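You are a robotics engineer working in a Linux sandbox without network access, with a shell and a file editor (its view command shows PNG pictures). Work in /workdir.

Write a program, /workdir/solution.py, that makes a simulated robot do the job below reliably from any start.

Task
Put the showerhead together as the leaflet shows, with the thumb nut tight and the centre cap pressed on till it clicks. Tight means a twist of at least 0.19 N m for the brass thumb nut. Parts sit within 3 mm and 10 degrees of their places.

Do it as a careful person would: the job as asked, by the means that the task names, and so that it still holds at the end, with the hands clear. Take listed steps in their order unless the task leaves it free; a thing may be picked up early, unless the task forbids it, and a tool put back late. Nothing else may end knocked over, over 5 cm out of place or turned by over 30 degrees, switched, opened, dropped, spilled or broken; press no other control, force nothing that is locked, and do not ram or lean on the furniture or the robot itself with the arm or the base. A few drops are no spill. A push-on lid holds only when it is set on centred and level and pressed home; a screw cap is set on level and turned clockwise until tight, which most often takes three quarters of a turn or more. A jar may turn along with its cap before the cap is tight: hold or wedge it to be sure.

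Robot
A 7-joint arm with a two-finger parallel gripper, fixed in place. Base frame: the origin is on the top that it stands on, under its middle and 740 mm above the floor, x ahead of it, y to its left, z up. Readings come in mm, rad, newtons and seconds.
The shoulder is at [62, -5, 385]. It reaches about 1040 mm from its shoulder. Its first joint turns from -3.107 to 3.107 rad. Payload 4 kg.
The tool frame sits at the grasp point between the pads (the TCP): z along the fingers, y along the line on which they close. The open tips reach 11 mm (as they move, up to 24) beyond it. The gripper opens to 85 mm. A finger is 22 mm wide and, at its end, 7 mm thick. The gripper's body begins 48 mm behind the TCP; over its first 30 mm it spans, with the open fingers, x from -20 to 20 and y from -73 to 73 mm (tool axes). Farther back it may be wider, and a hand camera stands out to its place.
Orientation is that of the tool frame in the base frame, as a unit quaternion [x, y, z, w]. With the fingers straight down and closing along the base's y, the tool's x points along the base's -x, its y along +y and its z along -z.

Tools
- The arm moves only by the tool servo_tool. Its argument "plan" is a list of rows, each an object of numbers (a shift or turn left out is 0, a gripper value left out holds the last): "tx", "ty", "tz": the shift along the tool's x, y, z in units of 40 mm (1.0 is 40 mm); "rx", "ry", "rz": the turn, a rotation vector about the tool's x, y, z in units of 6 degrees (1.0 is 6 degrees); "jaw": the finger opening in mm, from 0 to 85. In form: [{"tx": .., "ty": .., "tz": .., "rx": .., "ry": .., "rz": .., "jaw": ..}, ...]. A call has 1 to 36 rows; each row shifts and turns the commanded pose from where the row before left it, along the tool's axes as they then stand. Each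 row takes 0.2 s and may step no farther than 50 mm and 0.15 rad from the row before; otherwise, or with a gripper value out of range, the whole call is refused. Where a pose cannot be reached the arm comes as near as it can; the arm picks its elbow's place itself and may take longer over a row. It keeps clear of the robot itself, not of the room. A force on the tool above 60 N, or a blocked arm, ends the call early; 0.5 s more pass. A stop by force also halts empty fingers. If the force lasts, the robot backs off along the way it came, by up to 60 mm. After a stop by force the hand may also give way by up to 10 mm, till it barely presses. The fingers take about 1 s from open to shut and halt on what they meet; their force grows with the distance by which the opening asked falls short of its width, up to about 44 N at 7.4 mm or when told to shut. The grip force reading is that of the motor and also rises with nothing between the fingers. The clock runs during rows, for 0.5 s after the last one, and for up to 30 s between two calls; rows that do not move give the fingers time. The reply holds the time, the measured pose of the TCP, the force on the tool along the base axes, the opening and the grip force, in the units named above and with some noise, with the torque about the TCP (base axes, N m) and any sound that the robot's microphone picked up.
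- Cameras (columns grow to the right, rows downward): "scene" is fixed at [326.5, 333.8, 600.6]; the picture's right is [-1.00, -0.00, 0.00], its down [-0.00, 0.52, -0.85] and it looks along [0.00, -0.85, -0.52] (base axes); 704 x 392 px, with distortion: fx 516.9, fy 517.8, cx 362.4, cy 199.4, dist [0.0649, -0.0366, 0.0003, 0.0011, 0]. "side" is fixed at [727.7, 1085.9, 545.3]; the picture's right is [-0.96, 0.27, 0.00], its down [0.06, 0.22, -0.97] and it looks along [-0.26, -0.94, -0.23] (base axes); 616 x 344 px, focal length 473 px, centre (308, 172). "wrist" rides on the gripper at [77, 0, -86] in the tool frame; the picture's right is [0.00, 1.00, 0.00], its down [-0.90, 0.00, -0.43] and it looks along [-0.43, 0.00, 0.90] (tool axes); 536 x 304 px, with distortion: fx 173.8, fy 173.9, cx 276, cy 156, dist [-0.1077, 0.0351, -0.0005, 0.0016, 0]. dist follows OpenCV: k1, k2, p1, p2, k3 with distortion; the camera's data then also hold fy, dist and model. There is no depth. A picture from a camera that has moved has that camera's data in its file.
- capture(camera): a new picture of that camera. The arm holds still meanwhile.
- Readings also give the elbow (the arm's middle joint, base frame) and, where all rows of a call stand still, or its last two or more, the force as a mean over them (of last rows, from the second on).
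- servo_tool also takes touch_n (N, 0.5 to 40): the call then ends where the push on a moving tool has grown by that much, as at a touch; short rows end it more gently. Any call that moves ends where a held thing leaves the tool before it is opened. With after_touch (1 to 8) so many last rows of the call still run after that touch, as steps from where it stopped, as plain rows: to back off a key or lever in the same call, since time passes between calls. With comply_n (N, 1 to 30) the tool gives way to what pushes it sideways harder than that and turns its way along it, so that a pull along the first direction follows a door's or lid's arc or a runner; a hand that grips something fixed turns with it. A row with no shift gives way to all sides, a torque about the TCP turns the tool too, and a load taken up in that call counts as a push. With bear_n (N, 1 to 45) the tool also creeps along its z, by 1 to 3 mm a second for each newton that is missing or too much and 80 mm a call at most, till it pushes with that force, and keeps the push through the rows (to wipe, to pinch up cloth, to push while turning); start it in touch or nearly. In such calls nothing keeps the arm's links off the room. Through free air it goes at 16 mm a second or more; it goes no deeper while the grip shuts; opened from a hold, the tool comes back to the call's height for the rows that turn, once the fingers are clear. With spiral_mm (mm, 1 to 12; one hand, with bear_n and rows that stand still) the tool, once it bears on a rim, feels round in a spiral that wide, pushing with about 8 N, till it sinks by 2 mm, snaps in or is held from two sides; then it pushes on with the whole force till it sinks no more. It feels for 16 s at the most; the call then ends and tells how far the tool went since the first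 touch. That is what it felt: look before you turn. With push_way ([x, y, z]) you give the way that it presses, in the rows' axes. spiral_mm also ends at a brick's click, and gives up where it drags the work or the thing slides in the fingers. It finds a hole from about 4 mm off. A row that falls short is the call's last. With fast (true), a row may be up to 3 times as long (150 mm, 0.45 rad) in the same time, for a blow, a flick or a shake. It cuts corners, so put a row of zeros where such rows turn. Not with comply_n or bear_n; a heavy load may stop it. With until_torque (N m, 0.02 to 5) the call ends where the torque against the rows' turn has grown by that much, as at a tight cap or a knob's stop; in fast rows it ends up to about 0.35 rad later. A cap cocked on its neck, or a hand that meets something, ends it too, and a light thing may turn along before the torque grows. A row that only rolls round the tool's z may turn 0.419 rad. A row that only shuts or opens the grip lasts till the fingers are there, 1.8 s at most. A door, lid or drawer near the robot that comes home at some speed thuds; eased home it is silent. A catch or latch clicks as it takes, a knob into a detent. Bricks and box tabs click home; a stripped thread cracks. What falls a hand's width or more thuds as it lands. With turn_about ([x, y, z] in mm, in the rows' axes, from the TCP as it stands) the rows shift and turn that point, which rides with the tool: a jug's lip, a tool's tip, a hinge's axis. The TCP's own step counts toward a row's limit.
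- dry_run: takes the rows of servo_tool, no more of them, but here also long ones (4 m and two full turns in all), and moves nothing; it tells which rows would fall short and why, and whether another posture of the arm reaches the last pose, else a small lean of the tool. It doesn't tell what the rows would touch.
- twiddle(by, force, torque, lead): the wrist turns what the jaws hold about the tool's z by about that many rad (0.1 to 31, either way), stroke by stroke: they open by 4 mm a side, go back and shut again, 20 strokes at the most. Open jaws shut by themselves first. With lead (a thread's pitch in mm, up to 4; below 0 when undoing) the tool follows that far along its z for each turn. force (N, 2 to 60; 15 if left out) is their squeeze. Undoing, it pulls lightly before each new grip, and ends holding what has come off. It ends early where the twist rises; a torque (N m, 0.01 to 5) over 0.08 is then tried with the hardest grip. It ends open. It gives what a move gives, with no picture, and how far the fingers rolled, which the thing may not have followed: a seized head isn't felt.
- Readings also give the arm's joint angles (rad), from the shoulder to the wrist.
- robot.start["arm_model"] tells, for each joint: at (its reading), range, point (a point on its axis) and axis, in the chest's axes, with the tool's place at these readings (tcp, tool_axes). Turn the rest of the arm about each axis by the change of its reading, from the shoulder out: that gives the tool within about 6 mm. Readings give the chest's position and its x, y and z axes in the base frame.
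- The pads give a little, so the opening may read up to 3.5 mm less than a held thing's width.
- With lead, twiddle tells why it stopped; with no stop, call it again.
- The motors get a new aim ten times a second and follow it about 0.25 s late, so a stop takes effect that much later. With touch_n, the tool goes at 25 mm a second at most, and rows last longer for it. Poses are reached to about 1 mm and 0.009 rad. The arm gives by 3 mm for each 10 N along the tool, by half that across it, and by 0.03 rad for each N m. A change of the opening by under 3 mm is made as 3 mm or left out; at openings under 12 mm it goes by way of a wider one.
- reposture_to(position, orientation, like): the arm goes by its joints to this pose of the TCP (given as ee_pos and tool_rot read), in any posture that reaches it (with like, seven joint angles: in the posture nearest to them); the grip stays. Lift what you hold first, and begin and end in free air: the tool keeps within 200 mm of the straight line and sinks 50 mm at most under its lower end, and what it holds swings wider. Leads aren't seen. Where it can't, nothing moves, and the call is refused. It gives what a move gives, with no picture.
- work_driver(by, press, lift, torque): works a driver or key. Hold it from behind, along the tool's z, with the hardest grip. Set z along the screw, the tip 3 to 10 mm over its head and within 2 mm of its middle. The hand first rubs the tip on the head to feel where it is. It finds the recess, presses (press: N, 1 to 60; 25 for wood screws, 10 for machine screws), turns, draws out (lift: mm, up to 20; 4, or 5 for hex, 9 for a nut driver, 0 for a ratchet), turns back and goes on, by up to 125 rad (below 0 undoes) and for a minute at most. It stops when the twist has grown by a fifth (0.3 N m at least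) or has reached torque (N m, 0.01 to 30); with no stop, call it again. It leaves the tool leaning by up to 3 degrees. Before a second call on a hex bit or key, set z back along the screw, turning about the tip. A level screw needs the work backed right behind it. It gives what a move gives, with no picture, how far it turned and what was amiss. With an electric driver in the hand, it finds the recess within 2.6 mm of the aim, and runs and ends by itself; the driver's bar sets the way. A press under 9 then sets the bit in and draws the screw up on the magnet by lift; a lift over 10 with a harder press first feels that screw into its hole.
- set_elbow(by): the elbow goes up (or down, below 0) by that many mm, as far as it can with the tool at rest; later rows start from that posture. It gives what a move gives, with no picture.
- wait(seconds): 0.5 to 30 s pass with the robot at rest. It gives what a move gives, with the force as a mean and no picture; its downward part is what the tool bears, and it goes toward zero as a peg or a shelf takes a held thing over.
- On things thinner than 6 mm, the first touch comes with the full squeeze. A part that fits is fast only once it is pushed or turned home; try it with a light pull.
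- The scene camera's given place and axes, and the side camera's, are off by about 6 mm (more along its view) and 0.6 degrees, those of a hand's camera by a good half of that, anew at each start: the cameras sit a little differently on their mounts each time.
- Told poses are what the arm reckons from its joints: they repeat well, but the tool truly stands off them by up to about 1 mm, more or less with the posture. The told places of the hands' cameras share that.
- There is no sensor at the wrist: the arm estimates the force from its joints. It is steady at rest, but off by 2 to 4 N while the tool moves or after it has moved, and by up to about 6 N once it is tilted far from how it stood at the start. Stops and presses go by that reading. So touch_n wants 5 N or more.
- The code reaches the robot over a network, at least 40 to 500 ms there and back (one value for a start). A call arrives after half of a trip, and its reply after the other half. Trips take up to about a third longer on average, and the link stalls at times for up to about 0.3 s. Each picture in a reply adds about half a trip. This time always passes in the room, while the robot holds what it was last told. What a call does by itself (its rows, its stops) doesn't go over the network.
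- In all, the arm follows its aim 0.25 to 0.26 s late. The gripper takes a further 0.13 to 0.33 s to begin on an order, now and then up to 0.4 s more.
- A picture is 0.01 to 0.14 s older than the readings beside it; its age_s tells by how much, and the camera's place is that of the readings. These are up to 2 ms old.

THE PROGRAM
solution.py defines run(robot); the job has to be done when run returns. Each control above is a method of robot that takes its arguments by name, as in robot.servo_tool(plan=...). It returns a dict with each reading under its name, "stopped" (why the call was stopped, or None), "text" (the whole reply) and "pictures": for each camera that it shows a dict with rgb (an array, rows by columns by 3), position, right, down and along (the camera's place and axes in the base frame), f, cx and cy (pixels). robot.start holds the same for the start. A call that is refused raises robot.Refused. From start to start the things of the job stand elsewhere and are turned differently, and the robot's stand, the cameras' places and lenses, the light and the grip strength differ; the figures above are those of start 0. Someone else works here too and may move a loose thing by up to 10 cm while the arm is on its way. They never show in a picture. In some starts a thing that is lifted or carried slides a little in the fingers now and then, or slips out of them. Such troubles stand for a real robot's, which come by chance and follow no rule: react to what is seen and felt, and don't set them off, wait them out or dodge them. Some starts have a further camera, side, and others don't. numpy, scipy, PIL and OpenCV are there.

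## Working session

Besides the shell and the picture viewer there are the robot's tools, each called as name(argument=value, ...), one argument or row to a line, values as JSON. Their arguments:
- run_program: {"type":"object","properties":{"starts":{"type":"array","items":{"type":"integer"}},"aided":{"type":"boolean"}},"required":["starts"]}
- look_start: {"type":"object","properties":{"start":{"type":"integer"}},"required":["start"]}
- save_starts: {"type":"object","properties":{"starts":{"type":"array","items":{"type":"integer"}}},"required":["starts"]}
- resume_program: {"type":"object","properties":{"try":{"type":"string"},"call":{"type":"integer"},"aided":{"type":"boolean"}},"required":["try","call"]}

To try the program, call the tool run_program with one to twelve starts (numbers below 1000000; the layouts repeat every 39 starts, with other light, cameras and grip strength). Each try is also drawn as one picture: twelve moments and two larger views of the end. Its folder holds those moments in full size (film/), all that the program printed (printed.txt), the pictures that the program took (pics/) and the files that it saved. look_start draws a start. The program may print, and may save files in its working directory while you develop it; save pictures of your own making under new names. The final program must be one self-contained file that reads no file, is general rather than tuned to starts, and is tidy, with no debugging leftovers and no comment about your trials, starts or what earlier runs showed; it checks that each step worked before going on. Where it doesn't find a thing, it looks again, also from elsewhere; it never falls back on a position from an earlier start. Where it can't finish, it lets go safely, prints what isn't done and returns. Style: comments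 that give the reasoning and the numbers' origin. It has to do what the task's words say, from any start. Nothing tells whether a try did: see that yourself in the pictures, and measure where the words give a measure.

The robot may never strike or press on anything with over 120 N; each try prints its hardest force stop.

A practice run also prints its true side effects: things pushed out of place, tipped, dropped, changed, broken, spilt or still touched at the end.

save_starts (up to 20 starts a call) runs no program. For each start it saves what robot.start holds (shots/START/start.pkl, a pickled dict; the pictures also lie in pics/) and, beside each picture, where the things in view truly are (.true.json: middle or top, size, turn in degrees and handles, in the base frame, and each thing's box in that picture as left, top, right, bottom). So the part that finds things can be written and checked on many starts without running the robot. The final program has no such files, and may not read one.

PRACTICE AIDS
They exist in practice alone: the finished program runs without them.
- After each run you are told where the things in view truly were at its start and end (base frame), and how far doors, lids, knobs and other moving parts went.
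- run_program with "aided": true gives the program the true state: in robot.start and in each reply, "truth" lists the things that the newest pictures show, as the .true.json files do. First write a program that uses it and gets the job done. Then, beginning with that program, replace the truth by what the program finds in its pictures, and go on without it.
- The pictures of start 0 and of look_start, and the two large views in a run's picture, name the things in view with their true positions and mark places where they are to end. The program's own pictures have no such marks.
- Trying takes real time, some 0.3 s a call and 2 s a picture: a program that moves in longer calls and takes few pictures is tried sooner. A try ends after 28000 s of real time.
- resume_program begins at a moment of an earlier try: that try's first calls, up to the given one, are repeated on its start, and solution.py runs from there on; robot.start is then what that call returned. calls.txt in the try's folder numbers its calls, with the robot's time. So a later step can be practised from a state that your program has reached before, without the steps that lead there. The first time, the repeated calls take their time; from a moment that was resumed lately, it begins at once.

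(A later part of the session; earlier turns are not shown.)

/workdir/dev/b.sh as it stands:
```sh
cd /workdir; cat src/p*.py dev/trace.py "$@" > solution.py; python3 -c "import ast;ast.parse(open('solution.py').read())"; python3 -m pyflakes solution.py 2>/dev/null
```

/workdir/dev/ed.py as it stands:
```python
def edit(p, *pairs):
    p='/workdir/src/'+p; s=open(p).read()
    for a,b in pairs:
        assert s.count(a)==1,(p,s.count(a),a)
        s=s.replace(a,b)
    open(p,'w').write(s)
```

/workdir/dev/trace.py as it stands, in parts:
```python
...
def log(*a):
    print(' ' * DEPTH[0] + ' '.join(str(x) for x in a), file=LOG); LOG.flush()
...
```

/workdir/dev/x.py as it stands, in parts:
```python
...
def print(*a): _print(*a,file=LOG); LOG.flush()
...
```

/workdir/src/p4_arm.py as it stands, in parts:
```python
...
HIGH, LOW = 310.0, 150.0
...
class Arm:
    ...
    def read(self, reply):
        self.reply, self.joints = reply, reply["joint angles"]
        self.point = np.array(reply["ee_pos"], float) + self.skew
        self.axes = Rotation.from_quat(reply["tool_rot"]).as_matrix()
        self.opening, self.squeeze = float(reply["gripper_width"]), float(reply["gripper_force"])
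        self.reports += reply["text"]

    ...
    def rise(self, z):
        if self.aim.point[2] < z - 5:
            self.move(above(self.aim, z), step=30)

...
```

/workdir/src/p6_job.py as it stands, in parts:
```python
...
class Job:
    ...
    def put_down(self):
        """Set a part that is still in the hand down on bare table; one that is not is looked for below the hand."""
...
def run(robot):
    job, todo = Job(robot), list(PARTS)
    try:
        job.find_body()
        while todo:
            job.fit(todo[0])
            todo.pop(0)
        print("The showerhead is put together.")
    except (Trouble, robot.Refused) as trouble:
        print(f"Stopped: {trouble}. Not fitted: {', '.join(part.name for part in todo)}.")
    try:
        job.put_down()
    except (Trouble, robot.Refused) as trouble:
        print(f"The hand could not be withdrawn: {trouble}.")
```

```bash
cd /workdir && awk '/> fit seal/,/> fit rotor/' runs/069_start175/log.txt | cut -c1-230 | grep -v "< fit_part\|< spot\|shot" | head -120
```

```text
> fit seal 
 > begin_part 
 #39 t70 servo6 [ 261.12 -358.49  310.3 ] F [ 0.6  0.2 -0.9] Tz 0.02 w 0.0 g 23.8 J3 0.07 J7 -1.88 e781   
 #40 t74 servo16 [ 241.92 -288.69  309.7 ] F [ 0.3 -0.9 -0.6] Tz -0.04 w 85.0 g 0.1 J3 -0.34 J7 -0.09 e796   
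 > put_down 
 > fetch seal 
  > locate seal 
   #42 t79 servo8 [ 272.63 -571.98  309.4 ] F [ 1.  -0.3 -0.4] Tz 0.17 w 85.0 g 0.1 J3 -0.19 J7 -0.07 e676   
   > close_in seal [ 263.  -552.    21.6] 
    #44 t82 servo5 [ 237.14 -479.86  150.7 ] F [ 0.7 -0.1 -1.5] Tz -0.08 w 85.0 g 0.1 J3 -0.17 J7 -0.14 e684   
   < close_in [view,0.66,[ 264.5 -552.    21.6]]
  < locate [[ 264.53 -551.26   19.99],[0. 0. 1.],[view,view]]
  < choose_grip P([ 264.53 -551.26   41.  ],-70,0)
  #46 t84 servo2 [ 264.46 -551.23  149.9 ] F [ 0.2  0.2 -1. ] Tz -0.07 w 24.5 g 0.0 J3 -0.16 J7 -0.11 e640   
  #47 t85 servo2 [ 264.76 -551.83   86.5 ] F [0.6 0.7 0.1] Tz 0.25 w 24.5 g 0.0 J3 -0.16 J7 -0.14 e605   
  > grip seal [ 264.53 -551.26   15.99] P([ 264.53 -551.26   41.  ],-70,0) 
   #49 t86 servo2 [ 264.36 -550.5    70.4 ] F [0.1 0.5 1.5] Tz 0.21 w 24.5 g 0.2 J3 -0.16 J7 -0.14 e596   
   #50 t88 servo6 [ 265.36 -551.4    41.9 ] F [1.2 0.3 2. ] Tz 0.01 w 24.5 g 0.4 J3 -0.15 J7 -0.14 e577 {'touch_n': 8.0}  
   #51 t89 servo1 [ 265.06 -551.5    41.1 ] F [0.8 0.1 2.3] Tz 0.14 w 24.1 g 0.0 J3 -0.15 J7 -0.14 e577   
   #52 t90 servo3 [ 265.06 -551.5    41.  ] F [0.9 0.3 1.2] Tz 0.13 w 39.2 g 0.1 J3 -0.15 J7 -0.14 e577   
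   #53 t92 servo3 [ 265.06 -551.2    56.  ] F [ 0.9 -0.3 -0.6] Tz -0.08 w 39.2 g 0.1 J3 -0.15 J7 -0.13 e587 {'touch_n': 25.0}  foot 31.0
 > bring 
  < placing_yaw 6.46
  #54 t93 servo3 [ 264.26 -551.5   123.7 ] F [ 0.  -0.9 -1.4] Tz 0.22 w 38.5 g 0.0 J3 -0.16 J7 -0.12 e627   
  #55 t96 servo11 [ 284.76 -354.    123.6 ] F [ 0.9 -0.7 -1.2] Tz 0.17 w 38.1 g 0.0 J3 -0.46 J7 0.65 e693   
 > lower 
  < placing_yaw 6.46
  > feel_down [ 283.03 -354.08   35.  ] 6.46 
   #56 t97 servo1 [ 283.36 -354.3   123.5 ] F [ 0.1 -0.5 -0.9] Tz 0.11 w 38.1 g 0.1 J3 -0.46 J7 0.65 e693   
   #57 t101 servo18 [ 283.46 -354.4    63.3 ] F [0.8 1.7 2.8] Tz 0.15 w 38.1 g 0.0 J3 -0.36 J7 0.56 e655 {'touch_n': 8.0} ["stopped in row 18: touch; the commanded pose now lies on the row's line, as far along as the tool got"] fo
  < feel_down 3.29
  > release 
   #58 t102 servo1 [ 283.16 -354.3    64.2 ] F [1.3 0.6 1.1] Tz 0.15 w 38.1 g 0.1 J3 -0.36 J7 0.56 e656   
   #59 t104 servo3 [ 283.16 -354.2    64.3 ] F [1.3 0.6 1.2] Tz 0.14 w 25.9 g 0.1 J3 -0.36 J7 0.56 e656   
   #60 t105 servo3 [ 283.16 -353.9    79.3 ] F [ 0.5 -0.6 -1.6] Tz -0.3 w 25.9 g 0.1 J3 -0.39 J7 0.58 e666   
   #61 t106 servo2 [ 282.96 -353.6   129.5 ] F [ 0.7 -1.3 -1.6] Tz 0.07 w 25.9 g 0.1 J3 -0.48 J7 0.64 e696   
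 > feel_top seal 10.00 
  > hover [ 283.03 -354.08   43.  ] 45 47.00 
   #62 t108 servo7 [ 283.16 -353.9   130.  ] F [ 0.2 -0.4 -0.3] Tz -0.04 w 47.2 g 0.1 J3 -0.69 J7 1.24 e677   
  < hover P([ 283.03 -354.08   64.71],55,0)
  #63 t113 servo20 [ 283.16 -354.3    61.  ] F [ 1.6 -0.4  1.4] Tz 0.16 w 47.2 g 0.3 J3 -0.54 J7 1.13 e638 {'touch_n': 10.0} ["stopped in row 20: touch; the commanded pose now lies on the row's line, as far along as the tool got"]
  #64 t114 servo3 [ 283.06 -354.3   135.7 ] F [ 1.5  0.2 -0.6] Tz -0.02 w 47.2 g 0.2 J3 -0.69 J7 1.26 e682   
  > hover [ 283.03 -354.08   43.  ] -45 47.00 
   #65 t118 servo13 [ 282.96 -354.3   130.3 ] F [ 0.7  0.6 -0.7] Tz 0.18 w 47.2 g 0.0 J3 -0.27 J7 0.09 e707   
  < hover P([ 283.03 -354.08   64.71],-35,0)
  #66 t122 servo20 [ 283.46 -354.8    60.4 ] F [ 0.  -0.7  1.1] Tz -0.01 w 47.2 g 0.7 J3 -0.18 J7 0.06 e662 {'touch_n': 10.0} ["stopped in row 20: touch; the commanded pose now lies on the row's line, as far along as the tool got"
  #67 t123 servo3 [ 283.16 -353.2   136.  ] F [ 0.6 -0.3 -0.3] Tz -0.02 w 47.2 g 0.0 J3 -0.27 J7 0.11 e711   
 < feel_top -4.27
 > feel_top seal 10.00 
  > hover [ 283.03 -354.08   43.  ] 45 47.00 
   #68 t127 servo13 [ 283.26 -354.4   130.2 ] F [ 1.6 -0.9 -0.1] Tz 0.08 w 47.2 g 0.1 J3 0.15 J7 -0.99 e712   
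  < hover P([ 283.03 -354.08   64.71],-125,0)
  #69 t131 servo20 [ 283.96 -354.4    61.4 ] F [1.1 0.1 3. ] Tz 0.1 w 47.2 g 0.3 J3 0.11 J7 -0.95 e666 {'touch_n': 10.0} ["stopped in row 20: touch; the commanded pose now lies on the row's line, as far along as the tool got"] 
  #70 t133 servo3 [ 283.56 -353.9   135.4 ] F [ 0.5 -0.3 -2.2] Tz 0.06 w 47.2 g 0.0 J3 0.17 J7 -0.97 e715   
  > hover [ 283.03 -354.08   43.  ] -45 47.00 
   #71 t136 servo13 [ 283.36 -354.    129.5 ] F [2.  0.8 1. ] Tz 0.06 w 47.2 g 0.0 J3 -0.25 J7 0.10 e708   
  < hover P([ 283.03 -354.08   64.71],-35,0)
  #72 t141 servo20 [ 283.36 -354.6    60.4 ] F [ 0.4 -0.5  1. ] Tz 0.2 w 47.2 g 9.4 J3 -0.17 J7 0.07 e663 {'touch_n': 10.0} ["stopped in row 20: touch; the commanded pose now lies on the row's line, as far along as the tool got"] 
  #73 t142 servo3 [ 283.86 -353.3   103.  ] F [-0.1 -1.4 -1.5] Tz -0.09 w 38.5 g 0.0 J3 -0.21 J7 0.09 e693  ['stopped in row 2: the held thing left the tool; c=m'] 
 !  feel_top Miss('the arm was stopped (stopped in row 2: the held thing left the tool; the commanded pose is now the measured one)')
 > put_down 
  #74 t143 servo2 [ 284.26 -353.2   150.7 ] F [ 0.8  0.3 -1. ] Tz -0.07 w 47.6 g 0.1 J3 -0.26 J7 0.13 e720   
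 > seems_home seal view 
  > newcomer seal view 
   #75 t145 servo6 [ 283.46 -353.2   310.4 ] F [ 1.2 -0.9  0. ] Tz -0.12 w 47.6 g 0.0 J3 -0.37 J7 0.24 e775   
   #76 t146 servo4 [ 241.96 -288.9   309.  ] F [ 1.1 -1.6 -0.3] Tz 0.1 w 85.0 g 0.0 J3 -0.29 J7 -0.09 e796   
 < seems_home False
 > clear_body seal view 
  > newcomer seal view 
   #78 t148 servo1 [ 241.76 -288.65  309.3 ] F [ 1.7 -1.9  0. ] Tz -0.07 w 85.0 g 0.0 J3 -0.29 J7 -0.09 e796   
 < clear_body True
 > fetch seal 
  > locate seal 
   #80 t150 servo8 [ 272.39 -573.34  310.8 ] F [ 0.2  0.1 -0.2] Tz 0.19 w 85.0 g 0.1 J3 -0.15 J7 -0.06 e675   
   > close_in seal [ 255.03 -562.26    5.6 ] 
    #82 t153 servo5 [ 229.79 -489.46  150.7 ] F [ 0.6 -0.7  0.2] Tz 0.1 w 85.0 g 0.0 J3 -0.14 J7 -0.11 e681   
   < close_in [view,0.92,[ 255.03 -563.76    5.6 ]]
  < locate [[ 255.03 -563.76    4.  ],None,[view,view]]
  > set_right seal [ 255.03 -563.76    4.  ] None [view,view] 
   < choose_grip P([ 253.98 -562.4    25.01],167,0)
   #84 t157 servo17 [ 253.99 -562.25  150.  ] F [1.1 2.1 1.1] Tz -0.11 w 23.4 g 0.1 J3 0.40 J7 -1.87 e629   
   #85 t158 servo1 [ 254.19 -562.55  115.3 ] F [ 1.1 -0.8  0. ] Tz 0.11 w 23.4 g 0.1 J3 0.39 J7 -1.85 e611   
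   > grip seal [ 255.03 -563.76    0.  ] P([ 253.98 -562.4    25.01],167,0) {'clear': 60.0}
    #86 t160 servo3 [ 253.79 -563.05   85.2 ] F [-0.2  0.5  0.7] Tz 0.22 w 23.4 g 0.0 J3 0.38 J7 -1.84 e594   
    #87 t163 servo13 [ 254.79 -563.05   41.5 ] F [1.1 0.  0.1] Tz 0.09 w 23.4 g 0.0 J3 0.36 J7 -1.82 e566 {'touch_n': 8.0} ["stopped in row 12: touch; the commanded pose now lies on the row's line, as far along as the tool got"] 
    #88 t163 servo1 [ 254.79 -563.15   41.9 ] F [1. 0. 0.] Tz 0.08 w 23.4 g 0.0 J3 0.36 J7 -1.82 e566   
    #89 t165 servo3 [ 254.79 -563.15   41.9 ] F [0.9 0.  0.3] Tz 0.09 w 39.5 g 0.0 J3 0.36 J7 -1.82 e566   
    #90 t167 servo3 [ 254.19 -562.45   57.  ] F [ 1.2 -1.  -1. ] Tz -0.12 w 39.5 g 0.0 J3 0.37 J7 -1.83 e577 {'touch_n': 25.0}  foot 15.1
   !  grip Miss('the seal sits askew in the fingers')
  !  set_right Miss('the seal sits askew in the fingers')
 !  fetch Miss('the seal sits askew in the fingers')
 > put_down 
  > set_down [ 440. -370.    0.] 0.97 140.00 
   #91 t168 servo3 [ 254.29 -561.85  140.3 ] F [1.1 0.  0.8] Tz 0.11 w 39.5 g 0.1 J3 0.42 J7 -1.85 e624   
   #92 t175 servo34 [ 440.59 -370.35  140.  ] F [ 0.1 -0.4  1.2] Tz 0.11 w 39.5 g 0.1 J3 -0.65 J7 1.24 e637   
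   #93 t182 servo31 [ 440.69 -370.55   25.5 ] F [1.9 0.3 0.3] Tz 0.14 w 36.4 g 0.0 J3 -0.52 J7 1.17 e571 {'touch_n': 6.0} ["stopped in row 31: touch; the commanded pose now lies on the row's line, as far along as the tool got"] fo
   > release 
    #94 t183 servo1 [ 440.89 -371.05   26.3 ] F [ 1.   0.4 -0.2] Tz -0.02 w 37.4 g 0.0 J3 -0.52 J7 1.17 e571   
    #95 t185 servo3 [ 440.99 -370.95   26.4 ] F [ 1.   0.4 -0.1] Tz -0.02 w 25.9 g 0.0 J3 -0.52 J7 1.17 e571   
    #96 t186 servo3 [ 439.99 -370.95   41.3 ] F [ 0.9 -0.8 -0.4] Tz -0.06 w 25.9 g 0.1 J3 -0.53 J7 1.18 e582   
    #97 t188 servo3 [ 440.29 -370.15  129.5 ] F [ 0.2  0.7 -0.3] Tz 0.04 w 25.9 g 0.0 J3 -0.62 J7 1.25 e635   
  #98 t188 servo1 [ 440.39 -370.85  149.3 ] F [ 0.8  0.6 -0.9] Tz -0.06 w 25.9 g 0.1 J3 -0.63 J7 1.26 e645   
 > clear_body seal view 
  > newcomer seal view 
   #99 t190 servo6 [ 440.69 -370.35  310.5 ] F [ 0.8  0.  -0.1] Tz -0.07 w 25.9 g 0.0 J3 -0.75 J7 1.38 e705   
   #100 t194 servo16 [ 241.59 -288.35  309.6 ] F [ 1.7 -0.8 -1.4] Tz 0.12 w 85.0 g 0.1 J3 -0.32 J7 -0.09 e796   
 < clear_body True
 > fetch seal 
  > locate seal 
   #102 t197 servo7 [ 462.07 -391.17  309.3 ] F [1.2 0.7 0.1] Tz 0.08 w 85.0 g 0.0 J3 -0.38 J7 -0.18 e706   
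   > close_in seal [ 443.11 -369.79    5.6 ] 
    #104 t199 servo5 [ 387.38 -316.18  150.2 ] F [ 1.6 -1.2  0.3] Tz 0.0 w 85.0 g 0.1 J3 -0.32 J7 -0.29 e703   
   < close_in [view,0.73,[ 440.11 -369.79    5.6 ]]
  < locate [[ 440.84 -371.07    4.  ],[0. 0. 1.],[view,view]]
  < choose_grip P([ 440.84 -371.07   25.  ],-115,0)
  #106 t202 servo10 [ 440.97 -371.88  150.2 ] F [-0.6  1.1  0.1] Tz 0.13 w 24.5 g 0.1 J3 0.02 J7 -1.22 e676   
  #107 t204 servo3 [ 440.67 -371.18   69.8 ] F [ 1.8 -0.1  1.1] Tz 0.28 w 24.5 g 0.0 J3 0.02 J7 -1.20 e630   
  > grip seal [ 440.84 -371.07   -0.  ] P([ 440.84 -371.07   25.  ],-115,0) 
   #109 t205 servo1 [ 441.07 -370.77   55.1 ] F [ 0.2  0.4 -0.1] Tz 0.05 w 24.5 g 0.0 J3 0.01 J7 -1.22 e620   
   #110 t207 servo7 [ 440.67 -370.77   25.1 ] F [0.7 0.6 1.8] Tz 0.29 w 24.5 g 0.0 J3 0.01 J7 -1.22 e599 {'touch_n': 8.0}  
```

```bash
cd /workdir && awk '/> fit seal/,/> fit rotor/' runs/069_start175/log.txt | cut -c1-150 | grep -v "< fit_part\|< spot\|shot\|hover" | sed -n '106,260p' | grep -A7 "> grip\|< locate\|< feel_down" | grep -v "^--" | cut -c1-135; grep -c "left the tool" runs/069_start175/log.txt
```

```text
  < locate [[ 440.84 -371.07    4.  ],[0. 0. 1.],[view,view]]
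  < choose_grip P([ 440.84 -371.07   25.  ],-115,0)
  #106 t202 servo10 [ 440.97 -371.88  150.2 ] F [-0.6  1.1  0.1] Tz 0.13 w 24.5 g 0.1 J3 0.02 J7 -1.22 e676   
  #107 t204 servo3 [ 440.67 -371.18   69.8 ] F [ 1.8 -0.1  1.1] Tz 0.28 w 24.5 g 0.0 J3 0.02 J7 -1.20 e630   
  > grip seal [ 440.84 -371.07   -0.  ] P([ 440.84 -371.07   25.  ],-115,0) 
   #109 t205 servo1 [ 441.07 -370.77   55.1 ] F [ 0.2  0.4 -0.1] Tz 0.05 w 24.5 g 0.0 J3 0.01 J7 -1.22 e620   
   #110 t207 servo7 [ 440.67 -370.77   25.1 ] F [0.7 0.6 1.8] Tz 0.29 w 24.5 g 0.0 J3 0.01 J7 -1.22 e599 {'touch_n': 8.0}  
   #111 t209 servo3 [ 440.67 -370.77   25.1 ] F [0.7 0.5 1.8] Tz 0.29 w 39.5 g 0.1 J3 0.01 J7 -1.22 e599   
   #112 t210 servo3 [ 440.67 -370.87   40.1 ] F [ 0.2 -0.2 -1.2] Tz 0.06 w 39.5 g 0.0 J3 0.01 J7 -1.21 e610 {'touch_n': 25.0}  foot 15.
 > bring 
  < placing_yaw 6.46
  #113 t211 servo3 [ 440.87 -370.37  123.1 ] F [ 1.   1.4 -1.4] Tz -0.05 w 38.5 g 0.4 J3 0.02 J7 -1.21 e662   
  < feel_down 2.90
  > release 
   #117 t221 servo1 [ 282.47 -354.77   64.2 ] F [0.1 0.4 0.1] Tz 0.17 w 38.5 g 0.1 J3 -0.43 J7 0.46 e651   
   #118 t223 servo3 [ 282.57 -354.77   64.2 ] F [0.7 0.3 1.2] Tz 0.2 w 26.2 g 0.4 J3 -0.43 J7 0.46 e651   
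   #119 t224 servo3 [ 282.77 -354.17   79.1 ] F [ 1.4  0.2 -1.6] Tz 0.08 w 26.2 g 0.1 J3 -0.46 J7 0.48 e661   
   #120 t226 servo2 [ 282.17 -354.17  130.3 ] F [ 1.2  0.8 -1.3] Tz 0.02 w 26.2 g 0.1 J3 -0.56 J7 0.57 e691   
 > feel_top seal 10.00 
   #121 t228 servo7 [ 283.07 -353.67  129.4 ] F [ 0.7 -0.1  0. ] Tz 0.15 w 47.2 g 0.0 J3 -0.76 J7 1.19 e669   
  < locate [[ 436.85 -386.93    4.  ],[0. 0. 1.],[view,view]]
  < choose_grip P([ 436.85 -386.93   25.  ],20,0)
  #143 t275 servo9 [ 436.49 -387.3   150.  ] F [0. 0. 0.] Tz 0.19 w 24.5 g 0.0 J3 -0.64 J7 0.68 e638   
  #144 t277 servo2 [ 436.89 -386.8    70.7 ] F [ 0.3 -0.1  0. ] Tz 0.0 w 24.5 g 0.1 J3 -0.56 J7 0.63 e596   
  > grip seal [ 436.85 -386.93   -0.  ] P([ 436.85 -386.93   25.  ],20,0) 
   #146 t278 servo2 [ 437.19 -387.11   55.3 ] F [ 0.  -0.3  0.1] Tz 0.18 w 24.5 g 0.1 J3 -0.54 J7 0.62 e587   
   #147 t280 servo7 [ 436.89 -387.21   24.9 ] F [0.1 0.3 0.8] Tz 0.24 w 24.5 g 0.0 J3 -0.52 J7 0.60 e566 {'touch_n': 8.0}  
   #148 t282 servo3 [ 436.99 -387.11   25.  ] F [0.1 0.3 0.9] Tz 0.23 w 38.5 g 0.1 J3 -0.52 J7 0.60 e566   
   #149 t283 servo3 [ 436.99 -387.31   40.7 ] F [ 1.4 -0.4 -0.7] Tz 0.1 w 38.5 g 0.0 J3 -0.53 J7 0.61 e576 {'touch_n': 25.0}  foot 15.7
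 > bring 
  < placing_yaw 6.46
  #150 t284 servo3 [ 436.49 -387.51  124.3 ] F [ 1.3 -0.2 -1.6] Tz -0.08 w 38.5 g 0.0 J3 -0.60 J7 0.67 e627   
  < feel_down 2.90
  > release 
   #154 t292 servo1 [ 283.49 -354.71   64.3 ] F [1.  0.3 0.3] Tz 0.0 w 38.5 g 0.0 J3 -0.43 J7 0.49 e651   
   #155 t294 servo3 [ 283.49 -354.61   64.4 ] F [1.  0.3 0.2] Tz 0.01 w 26.2 g 0.1 J3 -0.43 J7 0.49 e651   
   #156 t295 servo3 [ 283.49 -354.51   79.9 ] F [ 0.3  0.  -0.8] Tz -0.09 w 26.2 g 0.0 J3 -0.46 J7 0.52 e662   
   #157 t296 servo2 [ 283.19 -354.01  130.7 ] F [ 1.4 -1.4 -0.4] Tz 0.05 w 26.2 g 0.0 J3 -0.55 J7 0.59 e691   
 > feel_top seal 10.00 
   #158 t299 servo7 [ 283.39 -353.71  129.  ] F [1.2 0.1 0.6] Tz 0.23 w 47.2 g 0.1 J3 -0.75 J7 1.20 e670   
  < locate [[ 480.32 -340.1     4.  ],[0. 0. 1.],[view,view]]
  < choose_grip P([ 480.32 -340.1    25.01],-25,0)
  #180 t346 servo2 [ 480.69 -340.42  150.  ] F [ 0.7 -0.5 -0.4] Tz 0.13 w 24.5 g 0.1 J3 -0.43 J7 -0.08 e656   
  #181 t347 servo2 [ 480.09 -340.62   70.6 ] F [ 0.5 -0.4 -0.4] Tz 0.08 w 24.5 g 0.1 J3 -0.36 J7 -0.11 e612   
  > grip seal [ 480.32 -340.1    -0.  ] P([ 480.32 -340.1    25.01],-25,0) 
   #183 t348 servo2 [ 480.59 -339.8    55.2 ] F [1.  0.2 0.7] Tz 0.08 w 24.5 g 0.2 J3 -0.35 J7 -0.12 e603   
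   #184 t350 servo7 [ 480.39 -341.1    26.1 ] F [-0.1  1.1  3.8] Tz 0.11 w 24.5 g 0.3 J3 -0.32 J7 -0.13 e584 {'touch_n': 8.0}  
   #185 t351 servo1 [ 480.39 -340.9    26.  ] F [ 0.1 -0.3  5.4] Tz 0.09 w 24.8 g 1.0 J3 -0.32 J7 -0.13 e584   
   #186 t358 servo3 [ 480.39 -340.9    25.8 ] F [ 1.1 -0.2  1.4] Tz 0.09 w 39.5 g 0.0 J3 -0.32 J7 -0.13 e584   
   #187 t359 servo3 [ 480.29 -340.4    39.7 ] F [-0.2  0.1 -2.1] Tz -0.03 w 39.5 g 0.1 J3 -0.34 J7 -0.11 e593 {'touch_n': 25.0}  foot 1
 > bring 
  < placing_yaw 6.46
  < feel_down 1.61
  > release 
   #192 t368 servo1 [ 283.09 -354.     62.8 ] F [ 1.  -0.3  0.5] Tz 0.28 w 37.1 g 0.1 J3 -0.41 J7 0.49 e652   
   #193 t370 servo3 [ 283.39 -354.6    63.9 ] F [ 1.4 -0.6  2.8] Tz 0.18 w 25.9 g 0.0 J3 -0.41 J7 0.49 e652   
   #194 t372 servo3 [ 283.19 -354.5    77.7 ] F [ 0.7  1.5 -1.1] Tz -0.08 w 25.9 g 0.0 J3 -0.44 J7 0.51 e661   
   #195 t373 servo2 [ 283.09 -354.1   129.3 ] F [ 0.  -1.1 -1. ] Tz 0.01 w 25.9 g 0.0 J3 -0.53 J7 0.59 e692   
 > feel_top seal 10.00 
   #196 t375 servo7 [ 283.59 -354.5   128.9 ] F [ 0.3 -0.4  0.2] Tz 0.19 w 47.2 g 0.1 J3 -0.73 J7 1.20 e672   
6
```

View /workdir/runs/069_start175/film.png

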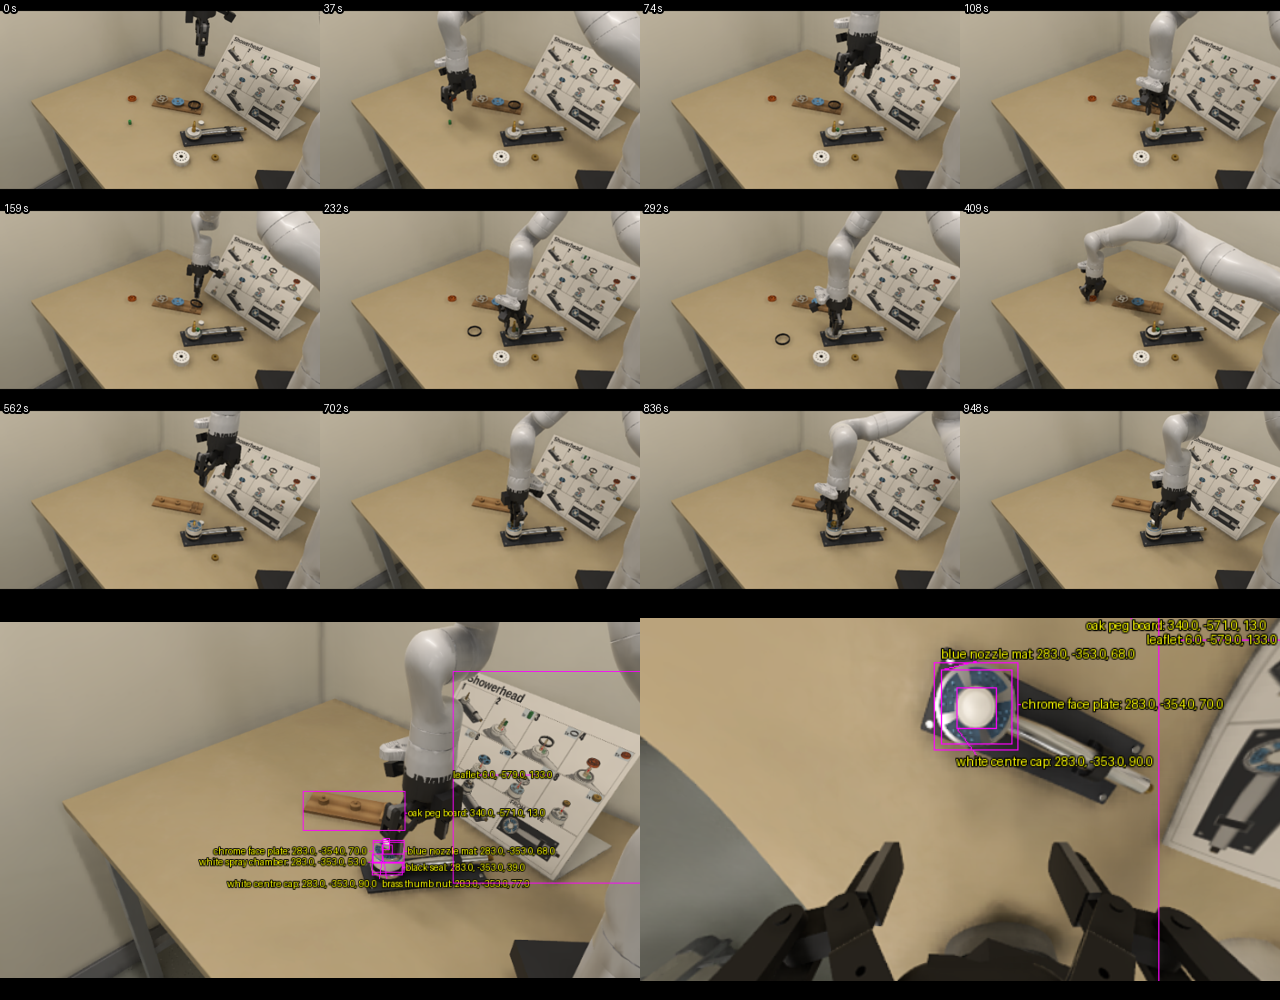

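```bash
cd /workdir && cat > dev/t64.py <<'EOF'
import glob,re,sys
for d in sorted(glob.glob('runs/0[56][0-9]_start*')):
    try: L=open(d+'/log.txt').read().split('\n')
    except: continue
    if d[5:8] not in ('054','057','063','064','065','067','069'): continue
    out=[];i=0
    g=max([float(m) for m in re.findall(r' g (\d+\.\d) ', '\n'.join(L))] or [0])
    for i,l in enumerate(L):
        if '> grip seal' in l:
            ws=[];res=''
            for m in L[i+1:i+40]:
                w=re.search(r' w ([\d.]+) g',m)
                if '> release' in m or '! ' in m: break
                if w: ws.append(w.group(1)+('L' if 'left the' in m else ''))
            for m in L[i+1:i+70]:
                if '< feel_top' in m: res=m.split()[-1];break
                if '> grip' in m: break
            ws=[w for w in ws if float(w.rstrip('L'))>30]
            out.append(' '.join(ws)+' => '+res)
    print(d[5:],f'g{g:.0f}',' | '.join(out))
EOF
python3 dev/t64.py | cut -c1-220
```

```text
054_start101 g27 40.0 39.5 39.5 39.5 39.5 40.0 => -0.51
054_start102 g22 38.3 38.3 38.3 38.3 38.3 38.1 => 0.27
054_start103 g24 38.8 38.8 38.8 38.8 38.8 35.4 => -0.34
054_start104 g34 38.7 38.7 38.7 38.7 38.7 38.7 => -0.17
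054_start105 g30 37.2 37.2 37.2 37.2 37.2 36.4 => -0.09
054_start106 g22 40.0 40.0 40.0 40.0 40.0 39.2 => -0.50
054_start107 g36 39.2 39.2 39.2 39.2 39.2 39.2 => -0.05
054_start108 g38 38.5 38.5 38.5 38.5 38.5 38.5 => 0.06
054_start109 g32 35.7 35.7 35.7 35.7 35.7 35.7 => -0.48
054_start110 g38 37.5 37.5 37.5 37.5 37.5 38.0 => -0.40
054_start111 g45 38.5 38.5 38.5 38.5 38.5 38.1 => -0.23
054_start112 g24 39.3 39.3 39.3 39.3 39.3 37.6 => -0.44
057_start113 g32 38.9 38.9 38.9 38.9 38.9 39.3 => -0.28
057_start114 g27 38.5 38.0 38.0 38.0 38.0 38.5 => -0.11
057_start115 g32 38.8 38.8 38.8 38.8 38.8 38.8 => -0.21
057_start116 g38 38.9 38.9 38.9 38.9 38.9 39.1 => -0.41
057_start117 g26 40.0 40.0 40.0 40.0 40.0 32.9 => -0.19
057_start118 g32 38.4 38.4 38.4 38.4 38.4 38.4 => -0.53
057_start119 g32 39.2 39.2 39.2 39.2 39.2 37.2 => -0.43
057_start120 g41 39.2 39.2 39.2 39.2 39.2 34.3 => -0.77
057_start121 g29 38.5 38.5 38.5 38.5 38.5 38.9 => -0.38
057_start122 g38 39.2 39.2 39.2 39.2 39.2 34.4 => -0.43
057_start123 g42 38.9 38.9 38.9 38.9 38.9 37.9 => 0.15
057_start124 g33 38.9 38.3 38.3 38.3 38.3 38.3 => 5.01 | 38.3 38.3 =>  | 38.3 38.3 =>  | 38.3 38.3 =>  | 38.0 38.0 =>  | 38.3 38.3 =>  | 38.0 38.0 => 
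063_start125 g30 39.1 39.1 39.1 39.1 39.1 38.4 => -0.25
063_start126 g30 38.8 38.8 38.8 38.8 38.8 38.4 => -0.27
063_start127 g22 40.0 40.0 40.0 40.0 40.0 30.5 => -0.57
063_start128 g40 38.4 38.4 38.4 38.4 38.4 38.4 => -0.36
063_start129 g33 38.4 38.4 38.4 38.4 38.4 38.1 => 0.11
063_start130 g30 38.9 38.9 38.9 38.9 38.9 38.9 => -0.15
063_start131 g41 38.9 38.9 38.9 38.9 38.9 37.9 => 0.06
063_start132 g29 39.6 39.6 39.6 39.6 39.6 38.9 => -0.04
063_start133 g35 36.4 36.4 36.4 36.4 36.4 36.4 => -0.29
063_start134 g45 38.8 38.8 38.8 38.8 38.8 38.8 => -0.46
063_start135 g25 39.6 39.6 39.6 39.6 39.6 38.4 => 4.32
063_start136 g42 38.4 38.4 38.4 38.4 38.4 38.9 => -0.17
064_start137 g28 38.8 38.8 38.8 38.8 38.8 38.4 => -0.12
064_start138 g30 38.4 38.4 38.4 38.1 38.1 38.1 => 0.41
064_start139 g38 36.4 36.4 36.4 36.4 36.4 36.4 => -0.38
064_start140 g30 38.5 38.5 38.5 38.5 38.5 38.5 => -0.18
064_start141 g34 38.8 38.8 38.8 38.0 38.0 38.0 => -4.84 | 38.5 38.0 =>  | 38.8 38.8 38.8 38.8 38.8 38.8 => -0.68
064_start142 g45 38.5 38.5 38.5 38.5 38.5 38.5 => -0.15
064_start143 g40 39.4 39.4 39.4 39.4 39.4 34.3 => -0.72
064_start144 g20 38.5 38.5 38.5 38.5 38.5 38.5 => 0.10
064_start145 g38 38.3 38.3 38.3 38.3 38.3 38.3 => -0.72
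064_start146 g21 38.4 38.4 38.4 38.4 38.4 38.4 =>  | 38.0 38.0 38.0 38.0 38.0 36.5 => -0.31
064_start147 g41 38.7 38.7 38.7 38.7 38.7 38.7 => 0.17
064_start148 g26 38.4 38.4 38.4 38.4 38.4 38.4 => -0.53
065_start149 g21 39.1 39.1 39.1 39.1 39.1 39.6 => 0.54
065_start150 g44 38.4 38.4 38.4 38.4 38.4 38.8 => -0.31
065_start151 g24 38.8 38.8 38.8 38.8 38.8 38.8 => -0.94
065_start152 g40 
065_start153 g27 37.5 37.5 37.5 37.5 37.5 => 0.09
065_start154 g46 38.0 37.6 37.6 37.6 37.6 37.6 => -0.30
065_start155 g40 38.1 38.1 38.1 38.1 38.1 38.4 => -0.66
065_start156 g38 38.5 38.5 38.5 38.5 38.5 38.0 => 0.07
065_start157 g42 38.8 38.8 38.8 38.8 38.8 38.8 => -0.66
065_start158 g40 38.8 38.8 38.8 38.8 38.8 38.8 => -0.46
065_start159 g27 38.8 38.8 38.8 38.8 38.8 => 0.07
065_start160 g40 39.2 39.2 39.2 39.2 39.2 37.5 => -0.11
067_start152 g40 
067_start161 g27 39.4 39.4 39.4 39.4 39.4 37.8 => -0.50
067_start162 g22 38.9 38.9 38.9 38.9 38.9 38.3 => -0.68
067_start163 g39 38.7 38.7 38.4 38.4 38.4 38.7 => 0.18
067_start164 g43 38.0 38.0 38.0 38.4 38.4 38.4 => -0.25
067_start165 g26 36.3 36.3 36.3 36.3 36.3 30.8 => -0.58
067_start166 g44 38.9 38.9 38.9 38.9 38.9 39.2 => -0.69
067_start167 g26 39.1 39.1 39.1 39.1 39.1 38.8 => -0.13
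067_start168 g36 37.2 37.2 37.2 37.2 37.2 37.2 => -0.45
067_start169 g35 36.5 36.5 36.5 36.5 36.5 36.5 => -0.18
067_start170 g37 38.8 38.8 38.8 38.8 38.8 37.6 => 0.55
067_start171 g28 39.7 39.7 39.7 39.7 39.7 38.7 => 0.10
069_start11 g26 38.8 38.8 38.8 38.8 38.8 38.4 => -0.24
069_start152 g40 37.1 37.1 37.1 37.1 37.1 37.1 => 0.33
069_start172 g40 38.9 38.9 38.9 38.9 38.9 38.9 => -0.35
069_start173 g32 39.3 39.3 39.3 39.3 39.3 39.3 => -0.24
069_start174 g24 38.5 38.5 38.5 38.5 38.5 38.2 => -0.44
069_start175 g30 39.2 39.2 38.5 38.1 38.1 38.1 => -4.27 | 39.5 39.5 =>  | 39.5 39.5 38.5 38.5 38.5 38.5 => -4.50 | 38.5 38.5 38.5 38.5 38.5 38.5 => -4.30 | 39.5 39.5 39.5 39.5 39.5 38.1 => 0.13
069_start176 g22 39.2 39.2 39.2 39.2 39.2 38.9 => -0.10
069_start177 g24 38.1 38.1 38.1 38.1 38.1 38.1 => -0.17
069_start178 g40 38.4 38.4 38.4 38.4 38.4 38.0 => -0.37
069_start179 g42 38.0 38.0 38.0 38.0 38.0 38.0 => -0.17
069_start180 g35 38.8 38.8 38.8 38.8 38.8 38.8 => -0.40
069_start6 g32 38.9 38.9 38.9 38.9 38.9 36.7 => -0.34
```

```bash
cd /workdir && python3 - <<'EOF'
exec(open('dev/ed.py').read())
edit('p6_job.py',("""        job.put_down()
    except (Trouble, robot.Refused) as trouble:
        print(f"The hand""","""        job.put_down()
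        job.arm.rise(HIGH)
    except (Trouble, robot.Refused) as trouble:
        print(f"The hand"""))
EOF
sh dev/b.sh; tail -5 src/p6_job.py
```

```text
    try:
        job.put_down()
        job.arm.rise(HIGH)
    except (Trouble, robot.Refused) as trouble:
        print(f"The hand could not be withdrawn: {trouble}.")
```

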